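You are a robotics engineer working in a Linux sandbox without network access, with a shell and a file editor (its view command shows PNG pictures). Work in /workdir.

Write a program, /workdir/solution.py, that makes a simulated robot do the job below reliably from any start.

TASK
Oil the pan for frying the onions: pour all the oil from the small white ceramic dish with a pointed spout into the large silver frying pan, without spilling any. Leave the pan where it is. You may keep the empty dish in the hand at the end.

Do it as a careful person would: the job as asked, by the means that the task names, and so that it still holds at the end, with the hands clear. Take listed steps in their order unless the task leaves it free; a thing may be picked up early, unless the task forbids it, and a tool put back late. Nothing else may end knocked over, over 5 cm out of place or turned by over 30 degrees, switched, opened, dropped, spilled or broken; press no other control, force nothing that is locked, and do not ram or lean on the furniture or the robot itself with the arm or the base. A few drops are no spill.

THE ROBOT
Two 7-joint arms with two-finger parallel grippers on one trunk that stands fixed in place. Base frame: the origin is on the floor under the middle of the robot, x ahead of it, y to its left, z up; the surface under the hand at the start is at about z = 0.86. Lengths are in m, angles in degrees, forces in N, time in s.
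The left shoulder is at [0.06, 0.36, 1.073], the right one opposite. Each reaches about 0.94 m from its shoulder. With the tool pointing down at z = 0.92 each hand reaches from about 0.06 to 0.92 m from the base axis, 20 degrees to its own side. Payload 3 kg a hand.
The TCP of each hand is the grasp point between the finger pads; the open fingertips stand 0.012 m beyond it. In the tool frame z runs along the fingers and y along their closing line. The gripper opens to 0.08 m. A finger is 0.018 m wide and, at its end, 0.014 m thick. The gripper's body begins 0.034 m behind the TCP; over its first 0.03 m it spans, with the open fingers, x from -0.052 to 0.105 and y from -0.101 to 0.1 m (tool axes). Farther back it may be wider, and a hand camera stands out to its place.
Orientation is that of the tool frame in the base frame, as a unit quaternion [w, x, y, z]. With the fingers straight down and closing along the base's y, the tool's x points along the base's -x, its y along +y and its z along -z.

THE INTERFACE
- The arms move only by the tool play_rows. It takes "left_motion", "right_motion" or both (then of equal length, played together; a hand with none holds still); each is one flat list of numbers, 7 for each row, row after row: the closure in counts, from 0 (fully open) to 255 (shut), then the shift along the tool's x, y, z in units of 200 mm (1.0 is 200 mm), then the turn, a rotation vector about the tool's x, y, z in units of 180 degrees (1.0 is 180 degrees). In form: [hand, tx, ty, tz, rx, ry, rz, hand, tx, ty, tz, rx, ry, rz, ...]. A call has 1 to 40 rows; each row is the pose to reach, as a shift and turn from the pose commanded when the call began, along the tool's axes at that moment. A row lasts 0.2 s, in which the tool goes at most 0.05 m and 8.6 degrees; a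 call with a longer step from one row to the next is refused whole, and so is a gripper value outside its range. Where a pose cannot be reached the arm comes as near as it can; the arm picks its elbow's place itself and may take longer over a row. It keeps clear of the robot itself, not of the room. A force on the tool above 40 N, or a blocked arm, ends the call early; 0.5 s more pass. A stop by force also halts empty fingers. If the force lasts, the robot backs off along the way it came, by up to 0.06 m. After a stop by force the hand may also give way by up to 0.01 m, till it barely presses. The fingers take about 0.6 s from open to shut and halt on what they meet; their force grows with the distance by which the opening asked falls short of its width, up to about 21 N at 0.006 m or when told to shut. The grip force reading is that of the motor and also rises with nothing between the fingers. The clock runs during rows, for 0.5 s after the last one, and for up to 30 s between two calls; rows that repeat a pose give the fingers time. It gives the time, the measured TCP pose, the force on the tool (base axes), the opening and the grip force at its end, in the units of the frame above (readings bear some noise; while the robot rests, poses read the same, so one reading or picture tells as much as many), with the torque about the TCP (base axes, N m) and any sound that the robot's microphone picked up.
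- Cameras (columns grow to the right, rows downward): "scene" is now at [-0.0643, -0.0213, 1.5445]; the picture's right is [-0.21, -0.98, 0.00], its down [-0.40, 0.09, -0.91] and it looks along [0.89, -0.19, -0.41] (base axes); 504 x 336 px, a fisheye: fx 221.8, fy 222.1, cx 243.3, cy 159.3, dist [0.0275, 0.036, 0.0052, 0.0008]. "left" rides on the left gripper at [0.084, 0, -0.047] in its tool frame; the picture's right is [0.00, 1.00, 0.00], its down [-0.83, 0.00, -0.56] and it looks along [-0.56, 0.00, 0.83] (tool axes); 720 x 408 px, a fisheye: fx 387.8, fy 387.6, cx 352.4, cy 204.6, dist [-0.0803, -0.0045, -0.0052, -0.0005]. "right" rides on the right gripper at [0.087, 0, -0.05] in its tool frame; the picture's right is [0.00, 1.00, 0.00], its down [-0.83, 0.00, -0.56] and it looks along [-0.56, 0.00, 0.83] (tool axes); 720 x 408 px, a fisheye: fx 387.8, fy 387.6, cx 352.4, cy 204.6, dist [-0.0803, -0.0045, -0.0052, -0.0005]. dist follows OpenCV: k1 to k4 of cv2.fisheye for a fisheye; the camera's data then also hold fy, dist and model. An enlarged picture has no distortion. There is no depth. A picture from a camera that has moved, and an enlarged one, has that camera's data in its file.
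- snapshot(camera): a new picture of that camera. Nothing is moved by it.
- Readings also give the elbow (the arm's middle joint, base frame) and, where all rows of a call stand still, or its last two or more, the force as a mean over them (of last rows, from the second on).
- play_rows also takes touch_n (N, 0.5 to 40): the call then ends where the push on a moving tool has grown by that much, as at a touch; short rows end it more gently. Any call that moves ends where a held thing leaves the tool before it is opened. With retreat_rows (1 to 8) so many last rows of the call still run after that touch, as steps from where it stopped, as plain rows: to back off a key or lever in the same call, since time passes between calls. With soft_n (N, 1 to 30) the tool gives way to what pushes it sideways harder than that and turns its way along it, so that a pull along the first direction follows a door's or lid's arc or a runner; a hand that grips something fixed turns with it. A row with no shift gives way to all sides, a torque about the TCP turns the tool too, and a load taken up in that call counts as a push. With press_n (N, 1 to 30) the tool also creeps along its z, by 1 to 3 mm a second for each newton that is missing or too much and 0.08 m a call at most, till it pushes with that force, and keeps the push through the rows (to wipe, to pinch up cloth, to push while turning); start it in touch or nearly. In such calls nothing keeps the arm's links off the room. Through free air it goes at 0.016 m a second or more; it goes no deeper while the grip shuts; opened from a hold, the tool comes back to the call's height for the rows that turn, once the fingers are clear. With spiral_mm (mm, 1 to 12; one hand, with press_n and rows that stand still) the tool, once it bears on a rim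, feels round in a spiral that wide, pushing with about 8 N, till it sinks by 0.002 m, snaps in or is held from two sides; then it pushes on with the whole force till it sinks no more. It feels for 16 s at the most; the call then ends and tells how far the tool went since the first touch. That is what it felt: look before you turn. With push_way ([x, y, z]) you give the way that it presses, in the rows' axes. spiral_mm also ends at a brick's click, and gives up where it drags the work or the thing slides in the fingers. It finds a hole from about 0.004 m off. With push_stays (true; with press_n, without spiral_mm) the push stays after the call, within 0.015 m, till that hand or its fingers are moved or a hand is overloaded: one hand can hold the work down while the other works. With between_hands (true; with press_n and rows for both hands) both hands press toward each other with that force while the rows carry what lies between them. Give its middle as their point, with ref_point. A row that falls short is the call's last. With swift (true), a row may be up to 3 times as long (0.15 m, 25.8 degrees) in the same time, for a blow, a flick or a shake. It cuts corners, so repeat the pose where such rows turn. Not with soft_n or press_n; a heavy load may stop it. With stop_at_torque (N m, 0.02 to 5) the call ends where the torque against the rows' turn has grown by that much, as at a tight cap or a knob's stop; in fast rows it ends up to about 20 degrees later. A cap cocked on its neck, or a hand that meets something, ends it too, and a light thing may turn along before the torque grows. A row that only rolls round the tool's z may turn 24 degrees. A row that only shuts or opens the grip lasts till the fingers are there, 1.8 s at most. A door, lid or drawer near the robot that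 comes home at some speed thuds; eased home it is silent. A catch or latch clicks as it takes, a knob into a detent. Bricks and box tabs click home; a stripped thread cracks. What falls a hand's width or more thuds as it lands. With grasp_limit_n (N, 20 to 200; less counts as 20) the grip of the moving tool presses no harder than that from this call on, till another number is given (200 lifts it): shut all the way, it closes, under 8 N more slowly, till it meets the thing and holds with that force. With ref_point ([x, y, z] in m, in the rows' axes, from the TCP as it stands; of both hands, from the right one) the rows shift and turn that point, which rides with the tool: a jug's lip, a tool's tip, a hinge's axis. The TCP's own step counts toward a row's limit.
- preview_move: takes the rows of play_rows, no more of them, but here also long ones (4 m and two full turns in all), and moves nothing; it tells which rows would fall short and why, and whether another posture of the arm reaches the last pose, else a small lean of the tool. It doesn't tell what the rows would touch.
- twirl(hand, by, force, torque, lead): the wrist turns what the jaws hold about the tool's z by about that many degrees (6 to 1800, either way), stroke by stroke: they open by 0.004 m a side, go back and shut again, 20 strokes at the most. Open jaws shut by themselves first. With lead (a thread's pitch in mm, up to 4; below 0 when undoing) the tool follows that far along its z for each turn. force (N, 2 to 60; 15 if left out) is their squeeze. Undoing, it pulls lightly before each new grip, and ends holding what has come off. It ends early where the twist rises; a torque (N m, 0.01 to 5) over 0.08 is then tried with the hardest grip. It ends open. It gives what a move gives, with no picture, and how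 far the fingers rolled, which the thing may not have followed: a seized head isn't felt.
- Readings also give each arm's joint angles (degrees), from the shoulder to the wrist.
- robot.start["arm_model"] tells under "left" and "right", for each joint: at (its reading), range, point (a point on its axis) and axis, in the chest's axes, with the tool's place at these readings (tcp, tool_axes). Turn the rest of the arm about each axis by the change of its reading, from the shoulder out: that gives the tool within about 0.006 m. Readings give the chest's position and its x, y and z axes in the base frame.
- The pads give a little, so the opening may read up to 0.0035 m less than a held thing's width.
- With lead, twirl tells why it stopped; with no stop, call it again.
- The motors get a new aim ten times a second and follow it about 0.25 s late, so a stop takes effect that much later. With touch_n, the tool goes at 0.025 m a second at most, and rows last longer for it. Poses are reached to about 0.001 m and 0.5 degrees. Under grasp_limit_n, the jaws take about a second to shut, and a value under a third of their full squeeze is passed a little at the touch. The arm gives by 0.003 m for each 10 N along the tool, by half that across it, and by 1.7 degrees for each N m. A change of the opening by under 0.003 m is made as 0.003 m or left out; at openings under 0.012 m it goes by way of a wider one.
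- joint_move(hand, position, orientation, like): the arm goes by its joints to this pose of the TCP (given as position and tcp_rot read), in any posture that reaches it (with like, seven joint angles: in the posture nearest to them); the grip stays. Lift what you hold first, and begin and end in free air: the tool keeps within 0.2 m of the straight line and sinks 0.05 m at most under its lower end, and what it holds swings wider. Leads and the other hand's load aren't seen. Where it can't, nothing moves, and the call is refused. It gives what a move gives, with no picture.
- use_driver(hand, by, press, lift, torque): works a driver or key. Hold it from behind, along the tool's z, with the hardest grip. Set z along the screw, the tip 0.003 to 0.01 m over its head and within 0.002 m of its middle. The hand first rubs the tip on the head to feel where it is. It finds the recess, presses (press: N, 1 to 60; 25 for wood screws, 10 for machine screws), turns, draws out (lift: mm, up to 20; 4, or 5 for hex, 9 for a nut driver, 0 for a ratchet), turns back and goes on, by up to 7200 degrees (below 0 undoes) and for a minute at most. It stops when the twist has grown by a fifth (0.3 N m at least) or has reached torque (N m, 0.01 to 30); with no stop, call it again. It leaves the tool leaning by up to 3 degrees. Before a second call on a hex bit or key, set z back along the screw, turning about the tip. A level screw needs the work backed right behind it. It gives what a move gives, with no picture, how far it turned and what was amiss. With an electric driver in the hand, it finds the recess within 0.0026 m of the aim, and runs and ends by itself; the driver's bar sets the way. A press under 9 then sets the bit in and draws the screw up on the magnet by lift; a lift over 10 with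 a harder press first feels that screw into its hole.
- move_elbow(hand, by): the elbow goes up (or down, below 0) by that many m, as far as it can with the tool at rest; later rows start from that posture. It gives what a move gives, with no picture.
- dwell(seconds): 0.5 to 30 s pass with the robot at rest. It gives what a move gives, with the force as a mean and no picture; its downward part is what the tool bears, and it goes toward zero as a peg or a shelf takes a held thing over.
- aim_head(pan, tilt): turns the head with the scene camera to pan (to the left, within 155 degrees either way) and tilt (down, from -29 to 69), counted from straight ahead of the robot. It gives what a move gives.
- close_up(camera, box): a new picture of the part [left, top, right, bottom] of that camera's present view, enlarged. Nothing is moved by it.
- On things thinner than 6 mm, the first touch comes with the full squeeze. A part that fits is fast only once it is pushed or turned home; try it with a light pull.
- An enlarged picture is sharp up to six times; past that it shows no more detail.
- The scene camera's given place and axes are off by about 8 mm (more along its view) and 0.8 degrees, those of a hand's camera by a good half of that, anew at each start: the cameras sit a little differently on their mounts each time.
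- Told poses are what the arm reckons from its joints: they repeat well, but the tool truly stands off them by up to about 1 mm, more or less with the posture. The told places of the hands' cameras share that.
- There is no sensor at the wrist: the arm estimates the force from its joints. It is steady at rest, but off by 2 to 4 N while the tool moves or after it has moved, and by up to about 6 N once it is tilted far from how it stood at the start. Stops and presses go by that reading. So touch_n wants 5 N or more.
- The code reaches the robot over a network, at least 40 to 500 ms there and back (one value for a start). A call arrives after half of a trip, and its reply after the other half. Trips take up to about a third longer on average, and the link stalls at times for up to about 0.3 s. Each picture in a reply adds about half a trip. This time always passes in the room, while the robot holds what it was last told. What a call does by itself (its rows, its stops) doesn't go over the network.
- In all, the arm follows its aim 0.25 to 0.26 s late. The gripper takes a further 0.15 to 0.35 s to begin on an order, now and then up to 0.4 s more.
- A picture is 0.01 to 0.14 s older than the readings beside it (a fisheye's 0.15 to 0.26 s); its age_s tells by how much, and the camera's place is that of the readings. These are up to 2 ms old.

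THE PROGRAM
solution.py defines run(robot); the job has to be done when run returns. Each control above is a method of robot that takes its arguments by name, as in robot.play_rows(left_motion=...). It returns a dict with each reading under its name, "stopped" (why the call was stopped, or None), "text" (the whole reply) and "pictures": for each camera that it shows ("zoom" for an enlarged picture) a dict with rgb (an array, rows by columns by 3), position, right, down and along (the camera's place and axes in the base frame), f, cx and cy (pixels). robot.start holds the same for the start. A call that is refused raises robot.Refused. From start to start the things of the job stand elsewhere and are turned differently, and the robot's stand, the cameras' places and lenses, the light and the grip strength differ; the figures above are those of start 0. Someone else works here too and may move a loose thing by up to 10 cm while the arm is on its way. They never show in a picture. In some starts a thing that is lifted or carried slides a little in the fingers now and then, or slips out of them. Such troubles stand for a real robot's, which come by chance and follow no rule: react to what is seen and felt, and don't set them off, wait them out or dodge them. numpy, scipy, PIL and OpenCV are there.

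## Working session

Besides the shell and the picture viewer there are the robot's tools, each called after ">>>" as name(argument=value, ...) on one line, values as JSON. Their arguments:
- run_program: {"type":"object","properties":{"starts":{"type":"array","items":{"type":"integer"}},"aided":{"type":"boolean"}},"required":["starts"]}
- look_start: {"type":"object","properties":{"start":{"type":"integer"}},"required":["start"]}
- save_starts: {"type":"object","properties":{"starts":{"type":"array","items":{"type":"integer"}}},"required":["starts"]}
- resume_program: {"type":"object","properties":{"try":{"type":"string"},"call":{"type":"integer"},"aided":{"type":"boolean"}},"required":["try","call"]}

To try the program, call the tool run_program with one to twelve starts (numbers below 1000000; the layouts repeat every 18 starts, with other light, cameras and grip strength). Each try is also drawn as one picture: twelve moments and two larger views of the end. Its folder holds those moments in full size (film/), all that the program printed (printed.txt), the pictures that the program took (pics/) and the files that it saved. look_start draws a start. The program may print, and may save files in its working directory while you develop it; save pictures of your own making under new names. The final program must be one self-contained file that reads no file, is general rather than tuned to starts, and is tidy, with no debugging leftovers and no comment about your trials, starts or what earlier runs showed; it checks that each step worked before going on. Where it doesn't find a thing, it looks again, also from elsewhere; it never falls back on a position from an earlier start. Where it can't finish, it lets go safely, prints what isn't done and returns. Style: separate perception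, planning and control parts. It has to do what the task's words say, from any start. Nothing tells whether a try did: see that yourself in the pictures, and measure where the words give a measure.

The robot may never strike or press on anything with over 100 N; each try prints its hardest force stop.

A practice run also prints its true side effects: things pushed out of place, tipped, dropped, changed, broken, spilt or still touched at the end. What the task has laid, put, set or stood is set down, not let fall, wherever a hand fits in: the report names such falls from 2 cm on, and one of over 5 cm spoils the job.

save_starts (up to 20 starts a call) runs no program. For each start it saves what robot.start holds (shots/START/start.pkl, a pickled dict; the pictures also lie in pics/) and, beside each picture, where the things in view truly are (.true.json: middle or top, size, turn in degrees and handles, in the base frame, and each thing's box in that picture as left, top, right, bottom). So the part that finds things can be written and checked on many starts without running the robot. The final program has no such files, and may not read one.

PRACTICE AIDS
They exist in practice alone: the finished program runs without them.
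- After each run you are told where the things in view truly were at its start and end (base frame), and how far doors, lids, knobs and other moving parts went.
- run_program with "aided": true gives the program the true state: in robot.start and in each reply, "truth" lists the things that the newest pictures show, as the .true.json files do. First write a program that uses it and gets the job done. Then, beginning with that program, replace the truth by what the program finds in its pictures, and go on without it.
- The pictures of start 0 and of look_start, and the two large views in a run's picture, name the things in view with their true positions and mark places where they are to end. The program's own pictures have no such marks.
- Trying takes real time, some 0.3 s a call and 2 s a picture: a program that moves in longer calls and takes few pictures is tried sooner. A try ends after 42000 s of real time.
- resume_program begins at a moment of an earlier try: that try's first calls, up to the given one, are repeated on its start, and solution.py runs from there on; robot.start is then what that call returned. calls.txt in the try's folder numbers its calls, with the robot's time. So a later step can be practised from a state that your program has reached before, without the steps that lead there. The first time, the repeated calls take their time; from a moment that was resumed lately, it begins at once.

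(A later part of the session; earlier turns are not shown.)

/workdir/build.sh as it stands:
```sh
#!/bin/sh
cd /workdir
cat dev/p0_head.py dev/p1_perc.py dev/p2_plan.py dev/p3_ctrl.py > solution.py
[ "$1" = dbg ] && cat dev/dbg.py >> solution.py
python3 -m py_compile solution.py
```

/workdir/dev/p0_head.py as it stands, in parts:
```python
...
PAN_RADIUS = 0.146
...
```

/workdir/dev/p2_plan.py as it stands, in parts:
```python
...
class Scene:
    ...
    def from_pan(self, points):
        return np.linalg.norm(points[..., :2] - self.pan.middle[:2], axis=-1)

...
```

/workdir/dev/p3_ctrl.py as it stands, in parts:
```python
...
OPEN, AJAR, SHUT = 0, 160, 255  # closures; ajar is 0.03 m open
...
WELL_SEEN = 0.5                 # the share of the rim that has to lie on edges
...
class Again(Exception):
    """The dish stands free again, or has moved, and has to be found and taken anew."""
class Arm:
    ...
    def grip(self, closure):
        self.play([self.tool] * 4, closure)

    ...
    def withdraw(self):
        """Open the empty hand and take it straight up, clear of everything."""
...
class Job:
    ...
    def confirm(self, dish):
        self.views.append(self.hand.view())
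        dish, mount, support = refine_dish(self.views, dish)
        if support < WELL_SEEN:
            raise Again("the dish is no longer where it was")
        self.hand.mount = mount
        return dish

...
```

```bash
cd /workdir && cat dev/p3_ctrl.py; cat dev/dbg.py; cat dev/show.sh
```

```text
# ----------------------------------------------------------------------------------------
# Control
# ----------------------------------------------------------------------------------------

OPEN, AJAR, SHUT = 0, 160, 255  # closures; ajar is 0.03 m open
WALL_OPENING = (0.0015, 0.010)  # what the gripper reads with the dish's wall in it
WELL_SEEN = 0.5                 # the share of the rim that has to lie on edges
OIL_SEEN = 0.09                 # the step in colour at the edge of the oil
MOST_SINK = 0.007               # of the dish in the fingers, before it is gripped anew
DRAIN_ROWS = 14
ATTEMPTS = 8
REGRIPS = 3

MAKING_WAY = shift([0.38, -0.45, 1.18]) @ TOOL_DOWN  # the right hand, out of the head's sight
HEAD_AIMS = ((0.0, 40.0), (-25.0, 40.0), (25.0, 40.0))
SEARCH_OFFSETS = ((0.47, 0.0), (0.47, -0.22), (0.47, 0.22), (0.59, 0.0))  # from the left shoulder

# Viewpoints: the bearing from the line shoulder to target, the slant, and the distance.
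# Each list goes from the best view to the one that is easiest to reach.
WATCH_VIEWS = ((-72.0, 57.0, 0.48), (-40.0, 57.0, 0.48), (0.0, 57.0, 0.48))
WIDE_VIEWS = ((0.0, 15.0, 0.42), (0.0, 35.0, 0.40))
NEAR_VIEWS = ((0.0, 25.0, 0.30), (0.0, 40.0, 0.30), (0.0, 50.0, 0.32))
BOWL_VIEWS = ((0.0, 34.0, 0.48), (0.0, 45.0, 0.50))
CLOSE_VIEWS = (((45.0, 15.0, 0.24), (35.0, 35.0, 0.23), (20.0, 45.0, 0.24)),
               ((-45.0, 38.0, 0.22), (-30.0, 45.0, 0.24), (-15.0, 50.0, 0.26)))


class Halt(Exception):
    """The job can't go on; the message says why."""


    """The dish stands free again, or has moved, and has to be found and taken anew."""


class Arm:
    """One arm's controls, in terms of poses, with its newest readings and its camera."""

    def __init__(self, robot, name):
        self.robot, self.name = robot, name
        self.model = Kinematics(robot.start, name)
        self.readings = robot.start
        self.closure = OPEN
        self.mount = np.zeros(6)

    @property
    def tool(self):
        w, x, y, z = self.readings[f"{self.name}_tcp_rot"]
        pose = shift(self.readings[f"{self.name}_position"])
        pose[:3, :3] = Rotation.from_quat([x, y, z, w]).as_matrix()
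        return pose

    @property
    def joints(self):
        return np.array(self.readings[f"{self.name}_joint angles"])

    @property
    def opening(self):
        return self.readings[f"{self.name}_grip_width"]

    def view(self):
        return View(self.robot.snapshot(camera=self.name)["pictures"][self.name], self.mount)

    def rows(self, path):
        back = np.linalg.inv(self.tool)
        steps = [back @ pose for pose in path]
        return [float(number) for step in steps for number in
                (self.closure, *step[:3, 3] / 0.2, *rotation_vector(step) / 180.0)]

    def play(self, path, closure=None, **options):
        """Follow the tool poses, a row each; tells whether the tool came to the last one."""
        self.closure = self.closure if closure is None else closure
        path = short_steps(self.tool, path)
        for first in range(0, len(path), 40):
            part = path[first:first + 40]
            motion = {f"{self.name}_motion": self.rows(part)}
            self.readings = self.robot.play_rows(**motion, **options)
            distance, angle = difference(self.tool, part[-1])
            if self.readings["stopped"] or distance > 0.004 or angle > 2.0:
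                return False
        return True

    def go(self, pose, step=0.04, **options):
        return self.play(glide(self.tool, pose, step=step), **options)

    def grip(self, closure):
        self.play([self.tool] * 4, closure)

    def look(self, target, viewpoints, scene):
        """The empty hand's view of a target, or None if it gets to none of the viewpoints."""
        path = plan_view(self.model, self.joints, self.tool, target, viewpoints, scene)
        return self.view() if path and self.play(path, OPEN) else None

    def withdraw(self):
        """Open the empty hand and take it straight up, clear of everything."""
        if self.closure == SHUT:
            self.grip(AJAR)
        rise = CLEAR_Z - apply(self.tool, np.vstack([HAND_POINTS, np.zeros(3)]))[:, 2].min()
        if rise > 0.0:
            self.go(shift(rise * Z) @ self.tool, step=0.025)


class Job:
    def __init__(self, robot):
        self.robot = robot
        self.left, self.right = Arm(robot, "left"), Arm(robot, "right")
        self.hand, self.watcher = self.left, self.right
        self.scene = None
        self.pan_seen = None    # where the watching hand's camera last saw the pan
        self.views = []         # of the dish where it now stands
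        self.last_place = None  # of the dish
        self.home = None        # where the dish last stood on the worktop
        self.grasp = None       # the tool's pose in the dish's frame, while it is held
        self.regrips = 0
        self.poured = False

    def do(self):
        self.find_pan()
        for _ in range(ATTEMPTS):
            try:
                self.pick(self.find_dish())
                if not self.poured:
                    self.pour(self.bring())
                self.hold_clear()
                return
            except Again as reason:
                print(f"Starting again: {reason}.")
                self.hand.withdraw()
        raise Halt("the dish could not be taken and kept in the hand")

    # Finding the pan

    def head_view(self):
        return View(self.robot.snapshot(camera="scene")["pictures"]["scene"])

    def find_pan(self):
        if not self.right.go(MAKING_WAY):
            raise Halt("the right arm could not make way")
        for pan, tilt in HEAD_AIMS:
            self.robot.aim_head(pan=pan, tilt=tilt)
            overview = self.head_view()
            middle = spot_pan(overview, 0.6 * heading(pan), 0.45)
            if middle is None:
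                middle = spot_pan(self.right.view(), 0.6 * heading(pan), 0.45)
            if middle is None:
                continue
            self.scene = Scene(Pan(middle, 0.0))
            side_view = self.watch_pan()
            if self.pan_seen is not None:
                agree = np.linalg.norm(self.pan_seen - middle) < 0.04
                middle = (middle + self.pan_seen) / 2 if agree else self.pan_seen
                views = [overview, side_view] if agree else [side_view]
                self.scene.pan = Pan(middle, handle_bearing(views, middle))
                return
        raise Halt("the pan was not found")

    def watch_pan(self):
        """Post the idle hand beside the pan, with its camera on it; gives that view."""
        view = self.watcher.look(self.scene.pan.middle, WATCH_VIEWS, self.scene)
        if view is None:
            raise Halt(f"the {self.watcher.name} arm could not get beside the pan")
        self.pan_seen = spot_pan(view, self.scene.pan.middle, 0.15)
        return view

    def pan_has_moved(self):
        """Look at the pan again, and follow it if someone has shifted it."""
        middle = self.scene.pan.middle
        for camera, before, tolerance in ((self.watcher.view, self.pan_seen, 0.012),
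                                          (self.hand.view, middle, 0.03),
                                          (self.head_view, middle, 0.04)):
            view = camera()
            seen = spot_pan(view, middle, 0.16)
            if seen is None or before is None:
                continue
            change = seen - before
            if np.linalg.norm(change) < tolerance:
                return False
            self.pan_seen = None if self.pan_seen is None else self.pan_seen + change
            handle = handle_bearing([view, self.head_view()], middle + change)
            self.scene.pan = Pan(middle + change, handle)
            return True
        raise Halt("the pan is no longer to be seen")

    # Finding the dish

    def use_nearer_hand(self, place):
        mine, other = (np.linalg.norm(place - arm.model.shoulder)
                       for arm in (self.hand, self.watcher))
        if other < mine:
            self.hand, self.watcher = self.watcher, self.hand
            self.watch_pan()

    def find_dish(self):
        """Look where the dish last was, then over the worktop and into the pan; and again."""
        searches = [(self.left.model.shoulder + [*offset, 0.0], WIDE_VIEWS, 0.33)
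                    for offset in SEARCH_OFFSETS]
        searches.append((self.scene.pan.middle, NEAR_VIEWS, 0.2))
        if self.last_place is not None:
            searches.insert(0, (self.last_place, NEAR_VIEWS, 0.2))
        for least in (0.42, 0.28):
            for place, viewpoints, reach in searches[:1] + searches:
                place = self.scene.standing(place, 0.0)[:3, 3]
                self.use_nearer_hand(place)
                survey = self.hand.look(place, viewpoints, self.scene)
                for guess in spot_dishes(survey, place, reach, least)[:2] if survey else []:
                    dish = self.look_closely(survey, guess)
                    if dish is not None:
                        return dish
        raise Halt("the dish was not found standing upright")

    def look_closely(self, survey, guess):
        """The dish's exact pose, or None if it isn't the dish or moves meanwhile."""
        place = self.scene.standing(guess[:3, 3], 0.0)[:3, 3]
        if self.scene.from_pan(place) > HOOD_REACH:
            self.find_bowls(place)
        views, guesses = [survey], [guess]
        for viewpoints in CLOSE_VIEWS:
            view = self.hand.look(place, viewpoints, self.scene)
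            found = view and spot_dishes(view, place, 0.03, 0.3, (0.94, 1.0, 1.06))
            if not found or difference(found[0], guess)[0] > 0.03:
                return None
            views.append(view)
            guesses.append(found[0])
        dish, mount, support = measure_dish(views, guesses)
        if support < WELL_SEEN or np.any(np.abs(mount) > 4 * MOUNT_SPREAD):
            return None
        self.hand.mount, self.views, self.last_place = mount, views, dish[:3, 3]
        return dish

    def find_bowls(self, place):
        view = self.hand.look(place + 0.17 * X, BOWL_VIEWS, self.scene)
        if view:
            self.scene.bowls = [
                bowl for bowl in spot_bowls(view, place, 0.35)
                if np.linalg.norm((bowl.middle - place)[:2]) > bowl.radius + 0.02]

    # Taking the dish

    def pick(self, dish):
        hand = self.hand
        self.pan_has_moved()
        pinch = plan_pinch(hand.model, hand.joints, hand.tool, dish, self.scene)
        if pinch is None:
            raise Halt("the hand has no way to take the dish and pour from it")
        if not hand.play(pinch.approach, AJAR):
            raise Again("the hand did not get over the dish")
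        for back in (LAST_LOOK, 0.0):
            dish = self.confirm(dish)
            if not hand.go(dish @ pinch.closing @ shift(-back * Z), step=0.015):
                raise Again("the fingers did not get round the dish's wall")
        dish = self.confirm(dish)
        hand.grip(SHUT)
        if not WALL_OPENING[0] < hand.opening < WALL_OPENING[1]:
            raise Again("the fingers did not close on the dish's wall")
        self.grasp = pinch.holding
        if self.scene.from_pan(dish[:3, 3]) > PAN_RADIUS:
            self.home = dish

    def confirm(self, dish):
        self.views.append(self.hand.view())
        dish, mount, support = refine_dish(self.views, dish)
        if support < WELL_SEEN:
            raise Again("the dish is no longer where it was")
        self.hand.mount = mount
        return dish

    # Holding the dish

    def held(self):
        return self.hand.tool @ np.linalg.inv(self.grasp)

    def move_dish(self, poses):
        """Lead the held dish through the poses; gives the view of how it sits in the hand then."""
        arrived = self.hand.play([pose @ self.grasp for pose in poses])
        self.last_place = self.held()[:3, 3]
        if self.hand.opening < WALL_OPENING[0]:
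            self.grasp = None
            raise Again("the dish slipped out of the fingers")
        view = self.hand.view()
        dish, support = track_in_hand(view, self.held(), self.grasp)
        distance, angle = difference(dish, self.held())
        if support > WELL_SEEN and (distance > 0.002 or angle > 2.5):
            self.grasp = np.linalg.inv(dish) @ self.hand.tool
        if not arrived:
            raise Halt("the arm was stopped with the dish in its hand")
        return view

    def carry(self, poses):
        self.move_dish(glide(self.held(), poses[0], step=0.012) + poses[1:])

    def check_grip(self):
        if self.grasp[2, 3] > MOST_SINK - GRASP_DEPTH and self.regrips < REGRIPS:
            self.regrips += 1
            self.set_down()
            raise Again("the dish slid in the fingers and was set down for a better grip")

    def plan(self):
        transport = plan_transport(
            self.hand.model, self.hand.joints, self.held(), self.grasp, self.scene)
        if transport is None:
            self.set_down()
            raise Again("the arm had no way to pour with that grip")
        return transport

    def bring(self):
        """Take the dish into the pan, still level; gives the spot to pour on."""
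        self.pan_has_moved()
        transport = self.plan()
        self.carry(transport.turning or transport.carrying[:1])
        self.check_grip()
        for _ in range(ATTEMPTS):
            transport = self.plan()
            self.carry(transport.turning + transport.carrying)
            if not self.pan_has_moved():
                self.check_grip()
                return transport.spot
        raise Halt("the pan does not stay in place")

    def pour(self, spot):
        """Tip the dish, let it drain and tip it back, till no oil is seen in it."""
        self.move_dish(lowering_path(self.held(), spot, self.grasp, self.scene))
        for _ in range(3):
            sweep = sweep_path(self.held(), spot, self.grasp, self.scene)
            self.move_dish(sweep + sweep[-1:] * DRAIN_ROWS)
            drained = tilt_of(self.held()) > POUR_TILT - 10.0
            view = self.move_dish(lowering_path(self.held(), spot, self.grasp, self.scene))
            self.poured = drained and oil_edge(view, self.held()) < OIL_SEEN
            if self.poured:
                return
        raise Halt("oil stays in the dish")

    def hold_clear(self):
        self.move_dish(righting_path(self.held(), self.grasp, self.scene))

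    # Letting go

    def set_down(self, to_stay=False):
        """Stand the held dish where it came from, or in the pan if that is handier."""
        if tilt_of(self.held()) > READY_TILT:
            self.hold_clear()
        dish, path = self.held(), None
        if self.home is not None and (to_stay or self.scene.from_pan(dish[:3, 3]) > PAN_RADIUS):
            path = plan_return(
                self.hand.model, self.hand.joints, dish, self.home, self.grasp, self.scene)
        self.carry(path or carry_path(
            dish, roomiest_place(dish, self.grasp, self.scene), 0.0, self.grasp, self.scene))
        dish = self.scene.standing(self.held()[:3, 3], bearing(self.held()[:3, 0]))
        self.hand.go(dish @ self.grasp, step=0.005, touch_n=6.0)
        self.hand.grip(AJAR)
        self.grasp = None

    def let_go(self):
        try:
            if self.grasp is not None:
                self.set_down(to_stay=True)
        except (Halt, Again) as trouble:
            print(f"The dish could not be put back: {trouble}.")
        if self.grasp is None:
            self.hand.withdraw()


def run(robot):
    job = Job(robot)
    try:
        job.do()
        print(f"Done: the oil is in the pan, and the empty dish is in the {job.hand.name} hand.")
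    except (Halt, robot.Refused) as reason:
        missing = "the empty dish is not held clear" if job.poured else "the oil is not all poured"
        print(f"Not done: {missing}, because {reason}.")
        job.let_go()


# ---- development wrapper ----
import pickle as _pk
np.set_printoptions(precision=3,suppress=True,linewidth=200)
_LOG=[]; _T={}
def _say(*a): print(*a,file=_F,flush=True)
class _Spy:
    def __init__(s,r): s.r=r; s.start=r.start; s.Refused=r.Refused; s.n=0
    def __getattr__(s,name):
        def call(**kw):
            rep=getattr(s.r,name)(**kw); s.n+=1; _T['n']=s.n
            for t in rep.get('truth',[]) or []: _T[t['name']]=t
            if name=='play_rows':
                h='left' if 'left_motion' in kw else 'right'
                _say(f"#{s.n} t={rep['t']} {h} rows={len(kw[h+'_motion'])//7} p={rep[h+'_position']} w={rep[h+'_grip_width']} q={np.round(rep[h+'_joint angles']).astype(int)} {rep['stopped'] or ''}",[l for l in rep['text'].split('\n') if ':' not in l or 'sound' in l or 'heard' in l] or '')
            elif name=='preview_move': _say(rep)
            return rep
        return call
def _err(d):
    t=_T.get('oil dish')
    if not t: return ''
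    c=apply(d,[0.005,0,-0.02]); return f"err {(c-t['centre'])*1e3} yaw {wrap(bearing(d[:,0])-t['yaw']):.0f} tilt {tilt_of(d):.0f}/{t['tilt']}"
def _wrap(name,show):
    f=globals()[name]
    def g(*a,**k):
        r=f(*a,**k); _say('   ',name,show(r,a))
        def strip(x): return ('view',x.picture,x.mount) if isinstance(x,View) else [strip(y) for y in x] if isinstance(x,list) else x
        if name in('measure_dish','refine_dish','track_in_hand','oil_edge','spot_dishes','spot_pan','spot_bowls'): _LOG.append((name,_T.get('n'),[strip(x) for x in a],r if name!='spot_bowls' else None,dict(_T)))
        return r
    globals()[name]=g
_wrap('measure_dish',lambda r,a:f"{r[0][:3,3]} {bearing(r[0][:,0]):.0f} sup {r[2]:.2f} mount {r[1][:3]*1e3} {r[1][3:]} {_err(r[0])}")
_wrap('refine_dish',lambda r,a:f"sup {r[2]:.2f} moved {np.array(difference(r[0],a[1]))*[1e3,1]} mount {r[1][:3]*1e3} {_err(r[0])}")
_wrap('track_in_hand',lambda r,a:f"sup {r[1]:.2f} moved {np.array(difference(r[0],a[1]))*[1e3,1]} depth {-(np.linalg.inv(r[0])@a[1]@a[2])[2,3]*1e3:.1f} tilt {tilt_of(r[0]):.0f} {_err(r[0])}")
_wrap('spot_dishes',lambda r,a:[(d[:2,3],round(bearing(d[:,0]))) for d in r])
_wrap('spot_pan',lambda r,a:r)
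_wrap('handle_bearing',lambda r,a:r)
_wrap('oil_edge',lambda r,a:r)
_wrap('spot_bowls',lambda r,a:' '.join(f'{b.middle[:2]}/{b.radius:.3f}' for b in r))
_wrap('plan_pinch',lambda r,a:r and f'{r.cost:.1f} at {bearing(r.closing[:,3]):.0f} tilt {180-tilt_of(r.closing):.0f}')
_run=run
def run(robot):
    global _F
    _F=open('dbg.txt','w')
    try: _run(_Spy(robot))
    finally: _pk.dump(_LOG,open('log.pkl','wb'))
#!/bin/sh
# compact view of a run's debug log
grep -v -E "^#[0-9]+ t=[0-9.]+ (left|right) rows=[0-9]+ p=[^]]*\] w=0\.0(8|7|3|29)[0-9]* q=[^]]*\] *$" /workdir/runs/$1/dbg.txt | sed -E 's/array//g; s/ +/ /g; s/ mount \[[^]]*\]( \[[^]]*\])?//; s/the commanded pose.*//' | cut -c1-${2:-130}
```

```bash
cd /workdir && ls runs | tail -30; cat dev/t_mov.py; for r in runs/012* runs/013*; do echo $r $(grep -E "refine_dish|track_in_hand" $r/dbg.txt | sed -E 's/ +refine_dish sup ([0-9.]+).*/r\1/; s/ +track_in_hand sup ([0-9.]+).*/t\1/' | tr '\n' ' '); done
```

```text
002_start0
003_start0
004_start18
004_start36
004_start54
005_start36
006_start36
007_start36
008_start36
009_start36
010_start36
011_start1
011_start7
012_start10
012_start2
012_start3
012_start4
012_start5
012_start6
012_start8
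012_start9
013_start0
013_start10
013_start4
from lib import *
import glob,os
rng=np.random.default_rng(0); S={k:[] for k in range(3)}; F={k:[] for k in range(3)}; ims=[]
for run in sorted(glob.glob('/workdir/runs/01[23]_*')):
    es=[e for e in load(os.path.basename(run)) if e[0]=='refine_dish']
    for i,e in enumerate(es):
        views,d=e[2]; k=len(views)-4
        S[k].append(refine_dish(views,d)[2])
        if e[3][2]<0.68: ims.append(draw(views[-1],e[3][0],e[3][1]))
        for dist in (0.012,0.02,0.03,0.06):
            w=shift(dist*heading(rng.uniform(0,360)))@d@turn(Z,rng.uniform(-20,20))
            seen,_,sup=fit_rim(views[-1:],[w],[0.003,0.003,0.0005,0.01,0.01,3.0],(8,5,3))
            F[k].append((sup[0] if difference(seen,w)[0]<0.005 else 0))
for k in S: print(k,np.sort(S[k])[:6],'false',np.sort(F[k])[-8:])
sheet([i[::2,::2] for i in ims[:6]],min(len(ims),6),'/tmp/m.png')
runs/012_start10 r0.86 r0.84 r0.85 t0.74 t0.71 t0.68 t0.82 t0.68 t0.76
runs/012_start2 r0.94 r0.75 r0.75 t0.83 t0.89 t0.96 t0.96 t0.97 t0.73
runs/012_start3 r0.79 r0.82 r0.82 t0.88 t0.82 t0.96 t0.90 t0.96 t0.79
runs/012_start4 r0.92 r0.90 r0.86 t0.72 t0.70 r0.93 r0.90 r0.91 t0.84
runs/012_start5 r0.87 r0.80 r0.85 t0.70 t0.82 t0.89 t0.91 t0.89 t0.81
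runs/012_start6 r0.88 r0.76 r0.85 t0.57 t0.96 t0.97 t0.92 t0.95 t0.89
runs/012_start8 r0.93 r0.67 r0.80 t0.67 t0.85 t0.84 t0.88 t0.79 t0.83
runs/012_start9 r0.96 r0.93 r0.94 t0.87 t0.89 t0.97 t1.00 t0.99 t0.89
runs/013_start0 r0.86 r0.79 r0.73 t0.88 t0.82 t0.82 t0.91 t0.81 t0.89
runs/013_start10 r0.83 r0.66 r0.48 r0.81 r0.76 r0.64 t0.90 t0.73 t0.86 t0.97 t0.98 t0.81
runs/013_start4 r0.93 r0.85 r0.87 t0.89 r0.99 r0.72 r0.78 t0.80 t0.79 t0.78 t0.96 t0.80 t0.67
```

```bash
cd /workdir && ./build.sh dbg && cd dev && python3 t_mov.py
```

```text
0 [0.81 0.82 0.82 0.85 0.87 0.87] false [0.33 0.34 0.34 0.35 0.35 0.36 0.39 0.41]
1 [0.66 0.68 0.72 0.75 0.77 0.78] false [0.33 0.34 0.35 0.39 0.41 0.42 0.43 0.44]
2 [0.5  0.62 0.74 0.75 0.79 0.8 ] false [0.33 0.34 0.35 0.36 0.36 0.38 0.4  0.44]
```

```bash
cd /workdir && python3 - <<'EOF'
import re
p='dev/p3_ctrl.py'; s=open(p).read()
s=s.replace("""WELL_SEEN = 0.5                 # the share of the rim that has to lie on edges
""","""WELL_SEEN = 0.5                 # the share of the rim that has to lie on edges
PARTLY_SEEN = 0.38              # the same with the fingers and their shadow on it
""")
s=s.replace("""                if np.linalg.norm((bowl.middle - place)[:2]) > bowl.radius + 0.02]
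""","""                if np.linalg.norm((bowl.middle - place)[:2]) > bowl.radius + 0.02
                and self.scene.from_pan(bowl.middle) > PAN_RADIUS + bowl.radius / 2]
""")
s=s.replace("""            dish = self.confirm(dish)
            if not hand.go""","""            dish = self.confirm(dish, WELL_SEEN)
            if not hand.go""")
s=s.replace("""        dish = self.confirm(dish)
        hand.grip(SHUT)""","""        dish = self.confirm(dish, PARTLY_SEEN)
        hand.grip(SHUT)""")
s=s.replace("""    def confirm(self, dish):""","""    def confirm(self, dish, least):""")
s=s.replace("""        if support < WELL_SEEN:
            raise Again("the dish is no longer where it was")""","""        if support < least:
            raise Again("the dish is no longer where it was")""")
s=s.replace("""        except (Halt, Again) as trouble:
            print(f"The dish could not be put back: {trouble}.")
        if self.grasp is None:
            self.hand.withdraw()
""","""        except (Halt, Again, self.robot.Refused) as trouble:
            print(f"The dish could not be put back: {trouble}.")
        if self.grasp is None:
            self.hand.withdraw()
""")
open(p,'w').write(s)
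EOF
./build.sh dbg
```

```text
(no output)
```

>>> run_program(starts=[11,12,13,14,15,16,17], aided=true)

```text
start 11: the program ran to its end; ended at 56 s after 35 calls; force stops 0; side effects: none; picture: runs/014_start11/film.png
truly, at the start (base frame, m): oil dish middle [0.558, 0.385, 0.88], turned -62.0 degrees; frying pan middle [0.689, -0.057, 0.905], turned 50.0 degrees
truly, at the end (base frame, m): oil dish middle [0.655, -0.099, 0.981], turned -143.0 degrees; frying pan middle [0.689, -0.057, 0.905], turned 50.0 degrees; oven temperature knob middle [0.432, -0.057, 0.811], turned to 0.0 degrees (shut 0.0, open 250.0); oven mode knob middle [0.432, -0.172, 0.811], turned to 0.0 degrees (shut 0.0, open 120.0); tablespoon middle [0.577, 0.216, 0.869], turned 31.0 degrees; front left ring knob middle [0.432, -0.288, 0.811], turned to 270.0 degrees (shut 270.0, open 0.0); top narrow drawer middle [0.65, 0.18, 0.735], slid to 0.0 (shut 0.0, open 0.38); back left ring knob middle [0.432, -0.36, 0.811], turned to 270.0 degrees (shut 270.0, open 0.0); hood filter flap middle [0.734, -0.282, 1.551], turned to 0.2 degrees (shut 0.0, open 80.0); back right ring knob middle [0.432, -0.432, 0.811], turned to 270.0 degrees (shut 270.0, open 0.0); front right ring knob middle [0.432, -0.504, 0.811], turned to 270.0 degrees (shut 270.0, open 0.0); hood light button middle [0.553, -0.398, 1.607], slid to -0.0 (shut 0.0, open 0.004)
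truly, parts that move: back right ring knob turns from 270 (shut) to 0 (open) degrees: 270 at the start, 270 to 270 on the way, 270 at the end; front right ring knob turns from 270 (shut) to 0 (open) degrees: 270 at the start, 270 to 270 on the way, 270 at the end; back left ring knob turns from 270 (shut) to 0 (open) degrees: 270 at the start, 270 to 270 on the way, 270 at the end; front left ring knob turns from 270 (shut) to 0 (open) degrees: 270 at the start, 270 to 270 on the way, 270 at the end; hood filter flap turns from 0 (shut) to 80 (open) degrees: 0.2 at the start, 0.2 to 0.2 on the way, 0.2 at the end; hood light button slides from 0 (shut) to 4 (open) mm: -0 at the start, -0 to -0 on the way, -0 at the end; top narrow drawer slides from 0 (shut) to 380 (open) mm: 0 at the start, 0 to 0 on the way, 0 at the end; second narrow drawer slides from 0 (shut) to 380 (open) mm: 0 at the start, 0 to 0 on the way, 0 at the end
Done: the oil is in the pan, and the empty dish is in the left hand.

start 12: the program ran to its end; ended at 76 s after 40 calls; force stops 0; side effects: none; picture: runs/014_start12/film.png
truly, at the start (base frame, m): oil dish middle [0.501, 0.38, 0.88], turned 154.0 degrees; frying pan middle [0.639, -0.157, 0.905], turned 50.0 degrees; hood filter flap middle [0.684, -0.382, 1.551], turned to 0.2 degrees (shut 0.0, open 80.0)
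truly, at the end (base frame, m): oil dish middle [0.522, -0.239, 0.884], turned -151.0 degrees; frying pan middle [0.639, -0.157, 0.905], turned 50.0 degrees; oven mode knob middle [0.382, -0.272, 0.811], turned to 0.0 degrees (shut 0.0, open 120.0); oven temperature knob middle [0.382, -0.157, 0.811], turned to 0.0 degrees (shut 0.0, open 250.0); front left ring knob middle [0.382, -0.388, 0.811], turned to 270.0 degrees (shut 270.0, open 0.0); back left ring knob middle [0.382, -0.46, 0.811], turned to 270.0 degrees (shut 270.0, open 0.0); back right ring knob middle [0.382, -0.532, 0.811], turned to 270.0 degrees (shut 270.0, open 0.0); tablespoon middle [0.527, 0.116, 0.869], turned 31.0 degrees; front right ring knob middle [0.382, -0.604, 0.811], turned to 270.0 degrees (shut 270.0, open 0.0); top narrow drawer middle [0.6, 0.081, 0.735], slid to 0.0 (shut 0.0, open 0.38); hood filter flap middle [0.684, -0.382, 1.551], turned to 0.2 degrees (shut 0.0, open 80.0); hood light button middle [0.503, -0.498, 1.607], slid to -0.0 (shut 0.0, open 0.004); hood fan button middle [0.503, -0.6, 1.607], slid to -0.0 (shut 0.0, open 0.004)
truly, parts that move: hood filter flap turns from 0 (shut) to 80 (open) degrees: 0.2 at the start, 0.2 to 0.2 on the way, 0.2 at the end; back left ring knob turns from 270 (shut) to 0 (open) degrees: 270 at the start, 270 to 270 on the way, 270 at the end; front left ring knob turns from 270 (shut) to 0 (open) degrees: 270 at the start, 270 to 270 on the way, 270 at the end; back right ring knob turns from 270 (shut) to 0 (open) degrees: 270 at the start, 270 to 270 on the way, 270 at the end; front right ring knob turns from 270 (shut) to 0 (open) degrees: 270 at the start, 270 to 270 on the way, 270 at the end; oven mode knob turns from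 0 (shut) to 120 (open) degrees: 0 at the start, 0 to 0 on the way, 0 at the end; hood light button slides from 0 (shut) to 4 (open) mm: -0 at the start, -0 to -0 on the way, -0 at the end; hood fan button slides from 0 (shut) to 4 (open) mm: -0 at the start, -0 to -0 on the way, -0 at the end
Not done: the empty dish is not held clear, because the arm was stopped with the dish in its hand.

start 13: the program ran to its end; ended at 58 s after 35 calls; force stops 0; side effects: none; picture: runs/014_start13/film.png
truly, at the start (base frame, m): oil dish middle [0.579, 0.462, 0.88], turned -36.0 degrees; frying pan middle [0.689, -0.107, 0.905], turned 50.0 degrees; oven temperature knob middle [0.432, -0.107, 0.811], turned to 0.0 degrees (shut 0.0, open 250.0); oven mode knob middle [0.432, -0.222, 0.811], turned to 0.0 degrees (shut 0.0, open 120.0)
truly, at the end (base frame, m): oil dish middle [0.659, -0.161, 0.98], turned -141.0 degrees; frying pan middle [0.689, -0.107, 0.905], turned 50.0 degrees; oven temperature knob middle [0.432, -0.107, 0.811], turned to 0.0 degrees (shut 0.0, open 250.0); oven mode knob middle [0.432, -0.222, 0.811], turned to 0.0 degrees (shut 0.0, open 120.0); tablespoon middle [0.577, 0.166, 0.869], turned 31.0 degrees; front left ring knob middle [0.432, -0.338, 0.811], turned to 270.0 degrees (shut 270.0, open 0.0); top narrow drawer middle [0.65, 0.13, 0.735], slid to 0.0 (shut 0.0, open 0.38); back left ring knob middle [0.432, -0.41, 0.811], turned to 270.0 degrees (shut 270.0, open 0.0); back right ring knob middle [0.432, -0.482, 0.811], turned to 270.0 degrees (shut 270.0, open 0.0); front right ring knob middle [0.432, -0.554, 0.811], turned to 270.0 degrees (shut 270.0, open 0.0); hood filter flap middle [0.734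, -0.332, 1.551], turned to 0.2 degrees (shut 0.0, open 80.0); hood light button middle [0.553, -0.448, 1.607], slid to -0.0 (shut 0.0, open 0.004); hood fan button middle [0.553, -0.55, 1.607], slid to -0.0 (shut 0.0, open 0.004)
truly, parts that move: oven temperature knob turns from 0 (shut) to 250 (open) degrees: 0 at the start, 0 to 0 on the way, 0 at the end; oven mode knob turns from 0 (shut) to 120 (open) degrees: 0 at the start, 0 to 0 on the way, 0 at the end; back right ring knob turns from 270 (shut) to 0 (open) degrees: 270 at the start, 270 to 270 on the way, 270 at the end; back left ring knob turns from 270 (shut) to 0 (open) degrees: 270 at the start, 270 to 270 on the way, 270 at the end; front right ring knob turns from 270 (shut) to 0 (open) degrees: 270 at the start, 270 to 270 on the way, 270 at the end; front left ring knob turns from 270 (shut) to 0 (open) degrees: 270 at the start, 270 to 270 on the way, 270 at the end; hood filter flap turns from 0 (shut) to 80 (open) degrees: 0.2 at the start, 0.2 to 0.2 on the way, 0.2 at the end; hood light button slides from 0 (shut) to 4 (open) mm: -0 at the start, -0 to -0 on the way, -0 at the end
Done: the oil is in the pan, and the empty dish is in the left hand.

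start 14: the program ran to its end; ended at 90 s after 57 calls; force stops 0; side effects: none; picture: runs/014_start14/film.png
truly, at the start (base frame, m): oil dish middle [0.491, 0.48, 0.88], turned 29.0 degrees; frying pan middle [0.689, -0.057, 0.905], turned 50.0 degrees; tablespoon middle [0.577, 0.216, 0.869], turned 31.0 degrees; hood filter flap middle [0.734, -0.282, 1.551], turned to 0.2 degrees (shut 0.0, open 80.0); onion bowl middle [0.785, 0.445, 0.895], turned -78.0 degrees
truly, at the end (base frame, m): oil dish middle [0.655, -0.107, 0.98], turned -142.0 degrees; frying pan middle [0.689, -0.057, 0.905], turned 50.0 degrees; oven temperature knob middle [0.432, -0.057, 0.811], turned to 0.0 degrees (shut 0.0, open 250.0); oven mode knob middle [0.432, -0.172, 0.811], turned to 0.0 degrees (shut 0.0, open 120.0); tablespoon middle [0.577, 0.216, 0.869], turned 31.0 degrees; front left ring knob middle [0.432, -0.288, 0.811], turned to 270.0 degrees (shut 270.0, open 0.0); top narrow drawer middle [0.65, 0.18, 0.735], slid to 0.0 (shut 0.0, open 0.38); back left ring knob middle [0.432, -0.36, 0.811], turned to 270.0 degrees (shut 270.0, open 0.0); back right ring knob middle [0.432, -0.432, 0.811], turned to 270.0 degrees (shut 270.0, open 0.0); front right ring knob middle [0.432, -0.504, 0.811], turned to 270.0 degrees (shut 270.0, open 0.0); hood filter flap middle [0.734, -0.282, 1.551], turned to 0.2 degrees (shut 0.0, open 80.0); hood light button middle [0.553, -0.398, 1.607], slid to -0.0 (shut 0.0, open 0.004); hood fan button middle [0.553, -0.5, 1.607], slid to -0.0 (shut 0.0, open 0.004)
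truly, parts that move: hood filter flap turns from 0 (shut) to 80 (open) degrees: 0.2 at the start, 0.2 to 0.2 on the way, 0.2 at the end; back right ring knob turns from 270 (shut) to 0 (open) degrees: 270 at the start, 270 to 270 on the way, 270 at the end; front right ring knob turns from 270 (shut) to 0 (open) degrees: 270 at the start, 270 to 270 on the way, 270 at the end; back left ring knob turns from 270 (shut) to 0 (open) degrees: 270 at the start, 270 to 270 on the way, 270 at the end; front left ring knob turns from 270 (shut) to 0 (open) degrees: 270 at the start, 270 to 270 on the way, 270 at the end; hood light button slides from 0 (shut) to 4 (open) mm: -0 at the start, -0 to -0 on the way, -0 at the end; hood fan button slides from 0 (shut) to 4 (open) mm: -0 at the start, -0 to -0 on the way, -0 at the end; top narrow drawer slides from 0 (shut) to 380 (open) mm: 0 at the start, 0 to 0 on the way, 0 at the end
Starting again: the dish slipped out of the fingers.
Done: the oil is in the pan, and the empty dish is in the left hand.

start 15: the program ran to its end; ended at 60 s after 35 calls; force stops 0; side effects: none; picture: runs/014_start15/film.png
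truly, at the start (base frame, m): oil dish middle [0.457, 0.333, 0.88], turned 34.0 degrees; frying pan middle [0.589, -0.107, 0.905], turned 50.0 degrees; tablespoon middle [0.477, 0.166, 0.869], turned 31.0 degrees; onion bowl middle [0.685, 0.395, 0.895], turned -78.0 degrees; hood filter flap middle [0.634, -0.332, 1.551], turned to 0.2 degrees (shut 0.0, open 80.0)
truly, at the end (base frame, m): oil dish middle [0.555, -0.157, 0.981], turned -134.0 degrees; frying pan middle [0.589, -0.107, 0.905], turned 50.0 degrees; oven temperature knob middle [0.332, -0.107, 0.811], turned to 0.0 degrees (shut 0.0, open 250.0); oven mode knob middle [0.332, -0.222, 0.811], turned to 0.0 degrees (shut 0.0, open 120.0); tablespoon middle [0.477, 0.166, 0.869], turned 31.0 degrees; front left ring knob middle [0.332, -0.338, 0.811], turned to 270.0 degrees (shut 270.0, open 0.0); top narrow drawer middle [0.55, 0.13, 0.735], slid to 0.0 (shut 0.0, open 0.38); back left ring knob middle [0.332, -0.41, 0.811], turned to 270.0 degrees (shut 270.0, open 0.0); back right ring knob middle [0.332, -0.482, 0.811], turned to 270.0 degrees (shut 270.0, open 0.0); front right ring knob middle [0.332, -0.554, 0.811], turned to 270.0 degrees (shut 270.0, open 0.0); hood filter flap middle [0.634, -0.332, 1.551], turned to 0.2 degrees (shut 0.0, open 80.0); hood fan button middle [0.453, -0.55, 1.607], slid to -0.0 (shut 0.0, open 0.004); hood light button middle [0.453, -0.448, 1.607], slid to -0.0 (shut 0.0, open 0.004)
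truly, parts that move: hood filter flap turns from 0 (shut) to 80 (open) degrees: 0.2 at the start, 0.2 to 0.2 on the way, 0.2 at the end; back right ring knob turns from 270 (shut) to 0 (open) degrees: 270 at the start, 270 to 270 on the way, 270 at the end; back left ring knob turns from 270 (shut) to 0 (open) degrees: 270 at the start, 270 to 270 on the way, 270 at the end; front right ring knob turns from 270 (shut) to 0 (open) degrees: 270 at the start, 270 to 270 on the way, 270 at the end; front left ring knob turns from 270 (shut) to 0 (open) degrees: 270 at the start, 270 to 270 on the way, 270 at the end; oven mode knob turns from 0 (shut) to 120 (open) degrees: 0 at the start, 0 to 0 on the way, 0 at the end; hood light button slides from 0 (shut) to 4 (open) mm: -0 at the start, -0 to -0 on the way, -0 at the end; hood fan button slides from 0 (shut) to 4 (open) mm: -0 at the start, -0 to -0 on the way, -0 at the end
Done: the oil is in the pan, and the empty dish is in the left hand.

start 16: the program ran to its end; ended at 61 s after 35 calls; force stops 0; side effects: none; picture: runs/014_start16/film.png
truly, at the start (base frame, m): oil dish middle [0.477, 0.389, 0.88], turned 21.0 degrees; frying pan middle [0.639, -0.057, 0.905], turned 50.0 degrees; tablespoon middle [0.527, 0.216, 0.869], turned 31.0 degrees
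truly, at the end (base frame, m): oil dish middle [0.602, -0.105, 0.981], turned -130.0 degrees; frying pan middle [0.639, -0.057, 0.905], turned 50.0 degrees; oven temperature knob middle [0.382, -0.057, 0.811], turned to 0.0 degrees (shut 0.0, open 250.0); oven mode knob middle [0.382, -0.172, 0.811], turned to 0.0 degrees (shut 0.0, open 120.0); tablespoon middle [0.527, 0.216, 0.869], turned 31.0 degrees; front left ring knob middle [0.382, -0.288, 0.811], turned to 270.0 degrees (shut 270.0, open 0.0); top narrow drawer middle [0.6, 0.181, 0.735], slid to 0.0 (shut 0.0, open 0.38); back left ring knob middle [0.382, -0.36, 0.811], turned to 270.0 degrees (shut 270.0, open 0.0); back right ring knob middle [0.382, -0.432, 0.811], turned to 270.0 degrees (shut 270.0, open 0.0); front right ring knob middle [0.382, -0.504, 0.811], turned to 270.0 degrees (shut 270.0, open 0.0); hood filter flap middle [0.684, -0.282, 1.551], turned to 0.2 degrees (shut 0.0, open 80.0); hood fan button middle [0.503, -0.5, 1.607], slid to -0.0 (shut 0.0, open 0.004); hood light button middle [0.503, -0.398, 1.607], slid to -0.0 (shut 0.0, open 0.004)
truly, parts that move: back right ring knob turns from 270 (shut) to 0 (open) degrees: 270 at the start, 270 to 270 on the way, 270 at the end; front right ring knob turns from 270 (shut) to 0 (open) degrees: 270 at the start, 270 to 270 on the way, 270 at the end; back left ring knob turns from 270 (shut) to 0 (open) degrees: 270 at the start, 270 to 270 on the way, 270 at the end; front left ring knob turns from 270 (shut) to 0 (open) degrees: 270 at the start, 270 to 270 on the way, 270 at the end; hood fan button slides from 0 (shut) to 4 (open) mm: -0 at the start, -0 to -0 on the way, -0 at the end; hood light button slides from 0 (shut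) to 4 (open) mm: -0 at the start, -0 to -0 on the way, -0 at the end; hood filter flap turns from 0 (shut) to 80 (open) degrees: 0.2 at the start, 0.2 to 0.2 on the way, 0.2 at the end; top narrow drawer slides from 0 (shut) to 380 (open) mm: 0 at the start, 0 to 0 on the way, 0 at the end
Done: the oil is in the pan, and the empty dish is in the left hand.

start 17: the program ran to its end; ended at 48 s after 29 calls; force stops 0; side effects: none; picture: runs/014_start17/film.png
truly, at the start (base frame, m): oil dish middle [0.6, 0.338, 0.88], turned 167.0 degrees; frying pan middle [0.689, -0.107, 0.905], turned 50.0 degrees; hood filter flap middle [0.734, -0.332, 1.551], turned to 0.2 degrees (shut 0.0, open 80.0); tablespoon middle [0.577, 0.166, 0.869], turned 31.0 degrees; hood light button middle [0.553, -0.448, 1.607], slid to -0.0 (shut 0.0, open 0.004)
truly, at the end (base frame, m): oil dish middle [0.602, 0.336, 0.88], turned 169.0 degrees; frying pan middle [0.689, -0.107, 0.905], turned 50.0 degrees; tablespoon middle [0.577, 0.166, 0.869], turned 31.0 degrees; onion bowl middle [0.785, 0.395, 0.895], turned -78.0 degrees; top narrow drawer middle [0.65, 0.13, 0.735], slid to 0.0 (shut 0.0, open 0.38); aubergine bowl middle [0.8, 0.585, 0.903], turned -90.0 degrees; tomato jug middle [0.955, 0.295, 0.92], turned 75.0 degrees; pepper bowl middle [0.945, 0.45, 0.89], turned -60.0 degrees; back right ring knob middle [0.432, -0.482, 0.811], turned to 270.0 degrees (shut 270.0, open 0.0); front right ring knob middle [0.432, -0.554, 0.811], turned to 270.0 degrees (shut 270.0, open 0.0); back left ring knob middle [0.432, -0.41, 0.811], turned to 270.0 degrees (shut 270.0, open 0.0); second narrow drawer middle [0.65, 0.13, 0.595], slid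 to 0.0 (shut 0.0, open 0.38); hood filter flap middle [0.734, -0.332, 1.551], turned to 0.2 degrees (shut 0.0, open 80.0); front left ring knob middle [0.432, -0.338, 0.811], turned to 270.0 degrees (shut 270.0, open 0.0); hood fan button middle [0.553, -0.55, 1.607], slid to -0.0 (shut 0.0, open 0.004); hood light button middle [0.553, -0.448, 1.607], slid to -0.0 (shut 0.0, open 0.004)
truly, parts that move: hood filter flap turns from 0 (shut) to 80 (open) degrees: 0.2 at the start, 0.2 to 0.2 on the way, 0.2 at the end; hood light button slides from 0 (shut) to 4 (open) mm: -0 at the start, -0 to -0 on the way, -0 at the end; back right ring knob turns from 270 (shut) to 0 (open) degrees: 270 at the start, 270 to 270 on the way, 270 at the end; back left ring knob turns from 270 (shut) to 0 (open) degrees: 270 at the start, 270 to 270 on the way, 270 at the end; front right ring knob turns from 270 (shut) to 0 (open) degrees: 270 at the start, 270 to 270 on the way, 270 at the end; front left ring knob turns from 270 (shut) to 0 (open) degrees: 270 at the start, 270 to 270 on the way, 270 at the end; oven mode knob turns from 0 (shut) to 120 (open) degrees: 0 at the start, 0 to 0 on the way, 0 at the end; hood fan button slides from 0 (shut) to 4 (open) mm: -0 at the start, -0 to -0 on the way, -0 at the end
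Not done: the oil is not all poured, because the arm was stopped with the dish in its hand.
```

```bash
cd /workdir; echo == 12; dev/show.sh 014_start12 260; echo == 17; dev/show.sh 014_start17 260
```

```text
== 12
 spot_pan [ 0.572 -0.24 0.921]
 spot_pan [ 0.576 -0.236 0.921]
 handle_bearing 52.0
 spot_dishes [(([0.508, 0.376]), 156)]
 spot_bowls [0.873 0.396]/0.056 [0.762 0.534]/0.092 [0.732 0.345]/0.072 [0.84 0.267]/0.056
 spot_dishes [(([0.508, 0.378]), 156)]
 spot_dishes [(([0.508, 0.378]), 156)]
 measure_dish [0.506 0.378 0.9 ] 155 sup 0.81 err [ 0.348 -0.085 -0.182] yaw 1 tilt 0/0
 spot_pan [ 0.576 -0.236 0.921]
 plan_pinch 8.9 at 135 tilt 15
 refine_dish sup 0.90 moved [0.484 0.008] err [-0.106 0.04 -0.073] yaw 1 tilt 0/0
 refine_dish sup 0.85 moved [0.089 0.005] err [-0.067 0.049 0.006] yaw 1 tilt 0/0
 refine_dish sup 0.91 moved [0.103 0.073] err [-0.027 -0.017 0.078] yaw 1 tilt 0/0
#21 t=40.8 left rows=4 p=[0.5189, 0.3433, 0.8942] w=0.0039 q=[ 17 9 -13 135 -5 51 -152] 
 spot_pan [ 0.576 -0.236 0.921]
#23 t=43.3 left rows=6 p=[0.5191, 0.3429, 0.9288] w=0.0039 q=[ 17 4 -13 134 -6 55 -151] 
 track_in_hand sup 0.85 moved [2.227 1.218] depth 5.5 tilt 0 err [-1.068 0.343 -0.848] yaw 1 tilt 0/1
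#25 t=50.2 left rows=27 p=[0.6227, -0.181, 0.9411] w=0.0038 q=[ 41 64 -1 36 14 86 -66] 
 track_in_hand sup 0.75 moved [0.383 4.676] depth 5.1 tilt 0 err [-1.423 -1.499 -0.831] yaw -3 tilt 0/1
 spot_pan [ 0.576 -0.236 0.921]
#28 t=52.4 left rows=6 p=[0.625, -0.1851, 0.9283] w=0.0038 q=[ 48 56 -8 52 6 72 -63] 
 track_in_hand sup 0.86 moved [0.679 0.634] depth 5.8 tilt 15 err [-0.828 -0.628 -0.079] yaw -2 tilt 15/15
#30 t=59.1 left rows=29 p=[0.5424, -0.2244, 1.0124] w=0.0038 q=[ 96 61 -48 74 -49 69 -15] 
 track_in_hand sup 0.92 moved [1.3 1.295] depth 5.5 tilt 100 err [ 2.456 -0.926 -2.774] yaw 11 tilt 100/101
#32 t=63.5 left rows=18 p=[0.6254, -0.1847, 0.929] w=0.0038 q=[ 49 56 -9 53 7 72 -63] 
 track_in_hand sup 0.87 moved [0.323 0.786] depth 5.2 tilt 15 err [-1.214 -1.169 -1.333] yaw -2 tilt 15/16
 oil_edge 0.03736079204827547
#34 t=65.2 left rows=6 p=[0.6254, -0.1833, 0.974] w=0.0038 q=[ 42 69 -4 23 12 93 -64] 
 track_in_hand sup 0.81 moved [0.308 0.764] depth 5.2 tilt 5 err [-0.508 -1.481 -0.72 ] yaw -2 tilt 5/6
#36 t=68.7 left rows=13 p=[0.5614, -0.2452, 0.9342] w=0.0038 q=[ 41 65 16 37 0 83 -56] 
 track_in_hand sup 0.83 moved [0.418 0.478] depth 5.6 tilt 0 err [-0.611 -0.605 -0.218] yaw -3 tilt 0/1
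#38 t=71.8 left rows=11 p=[0.5612, -0.246, 0.8992] w=0.0038 q=[ 41 66 16 40 0 79 -56] 
== 17
 spot_pan [ 0.62 -0.192 0.921]
 spot_pan [ 0.616 -0.188 0.921]
 handle_bearing 48.0
 spot_dishes [(([0.602, 0.34 ]), 168)]
 spot_bowls [0.925 0.444]/0.056 [0.811 0.591]/0.092 [0.778 0.393]/0.076 [0.898 0.309]/0.056
 spot_dishes [(([0.604, 0.338]), 168)]
 spot_dishes [(([0.604, 0.338]), 168)]
 measure_dish [0.605 0.338 0.9 ] 167 sup 0.91 err [-0.428 0.778 -0.082] yaw 0 tilt 0/0
 spot_pan [ 0.616 -0.188 0.921]
 plan_pinch 20.2 at 75 tilt 0
 refine_dish sup 0.89 moved [0.281 0.41 ] err [-0.38 0.491 -0.193] yaw 0 tilt 0/0
 refine_dish sup 0.73 moved [0.174 0.198] err [-0.284 0.602 -0.254] yaw 1 tilt 0/0
 refine_dish sup 0.68 moved [0.108 0.144] err [-0.367 0.678 -0.273] yaw 1 tilt 0/0
#21 t=36.2 left rows=4 p=[0.5887, 0.3053, 0.8983] w=0.0051 q=[ 4 12 2 131 -2 36 -199] 
 spot_pan [ 0.616 -0.188 0.921]
#23 t=38.6 left rows=7 p=[0.5874, 0.3054, 0.9239] w=0.0043 q=[ 8 8 -1 133 -16 36 -188] 
 track_in_hand sup 1.00 moved [2.232 1.051] depth 6.9 tilt 1 err [-2.004 2.21 -0.595] yaw -1 tilt 1/1
#25 t=41.1 left rows=8 p=[0.5884, 0.3034, 0.9282] w=0.0043 q=[ 8 8 -1 133 -16 37 -188] 
 track_in_hand sup 1.00 moved [0.327 0.238] depth 6.8 tilt 0 err [-1.946 2.421 -0.119] yaw -0 tilt 0/1
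#27 t=44.1 left rows=11 p=[0.5893, 0.3035, 0.8935] w=0.0043 q=[ 8 12 -1 133 -19 32 -185] 
```

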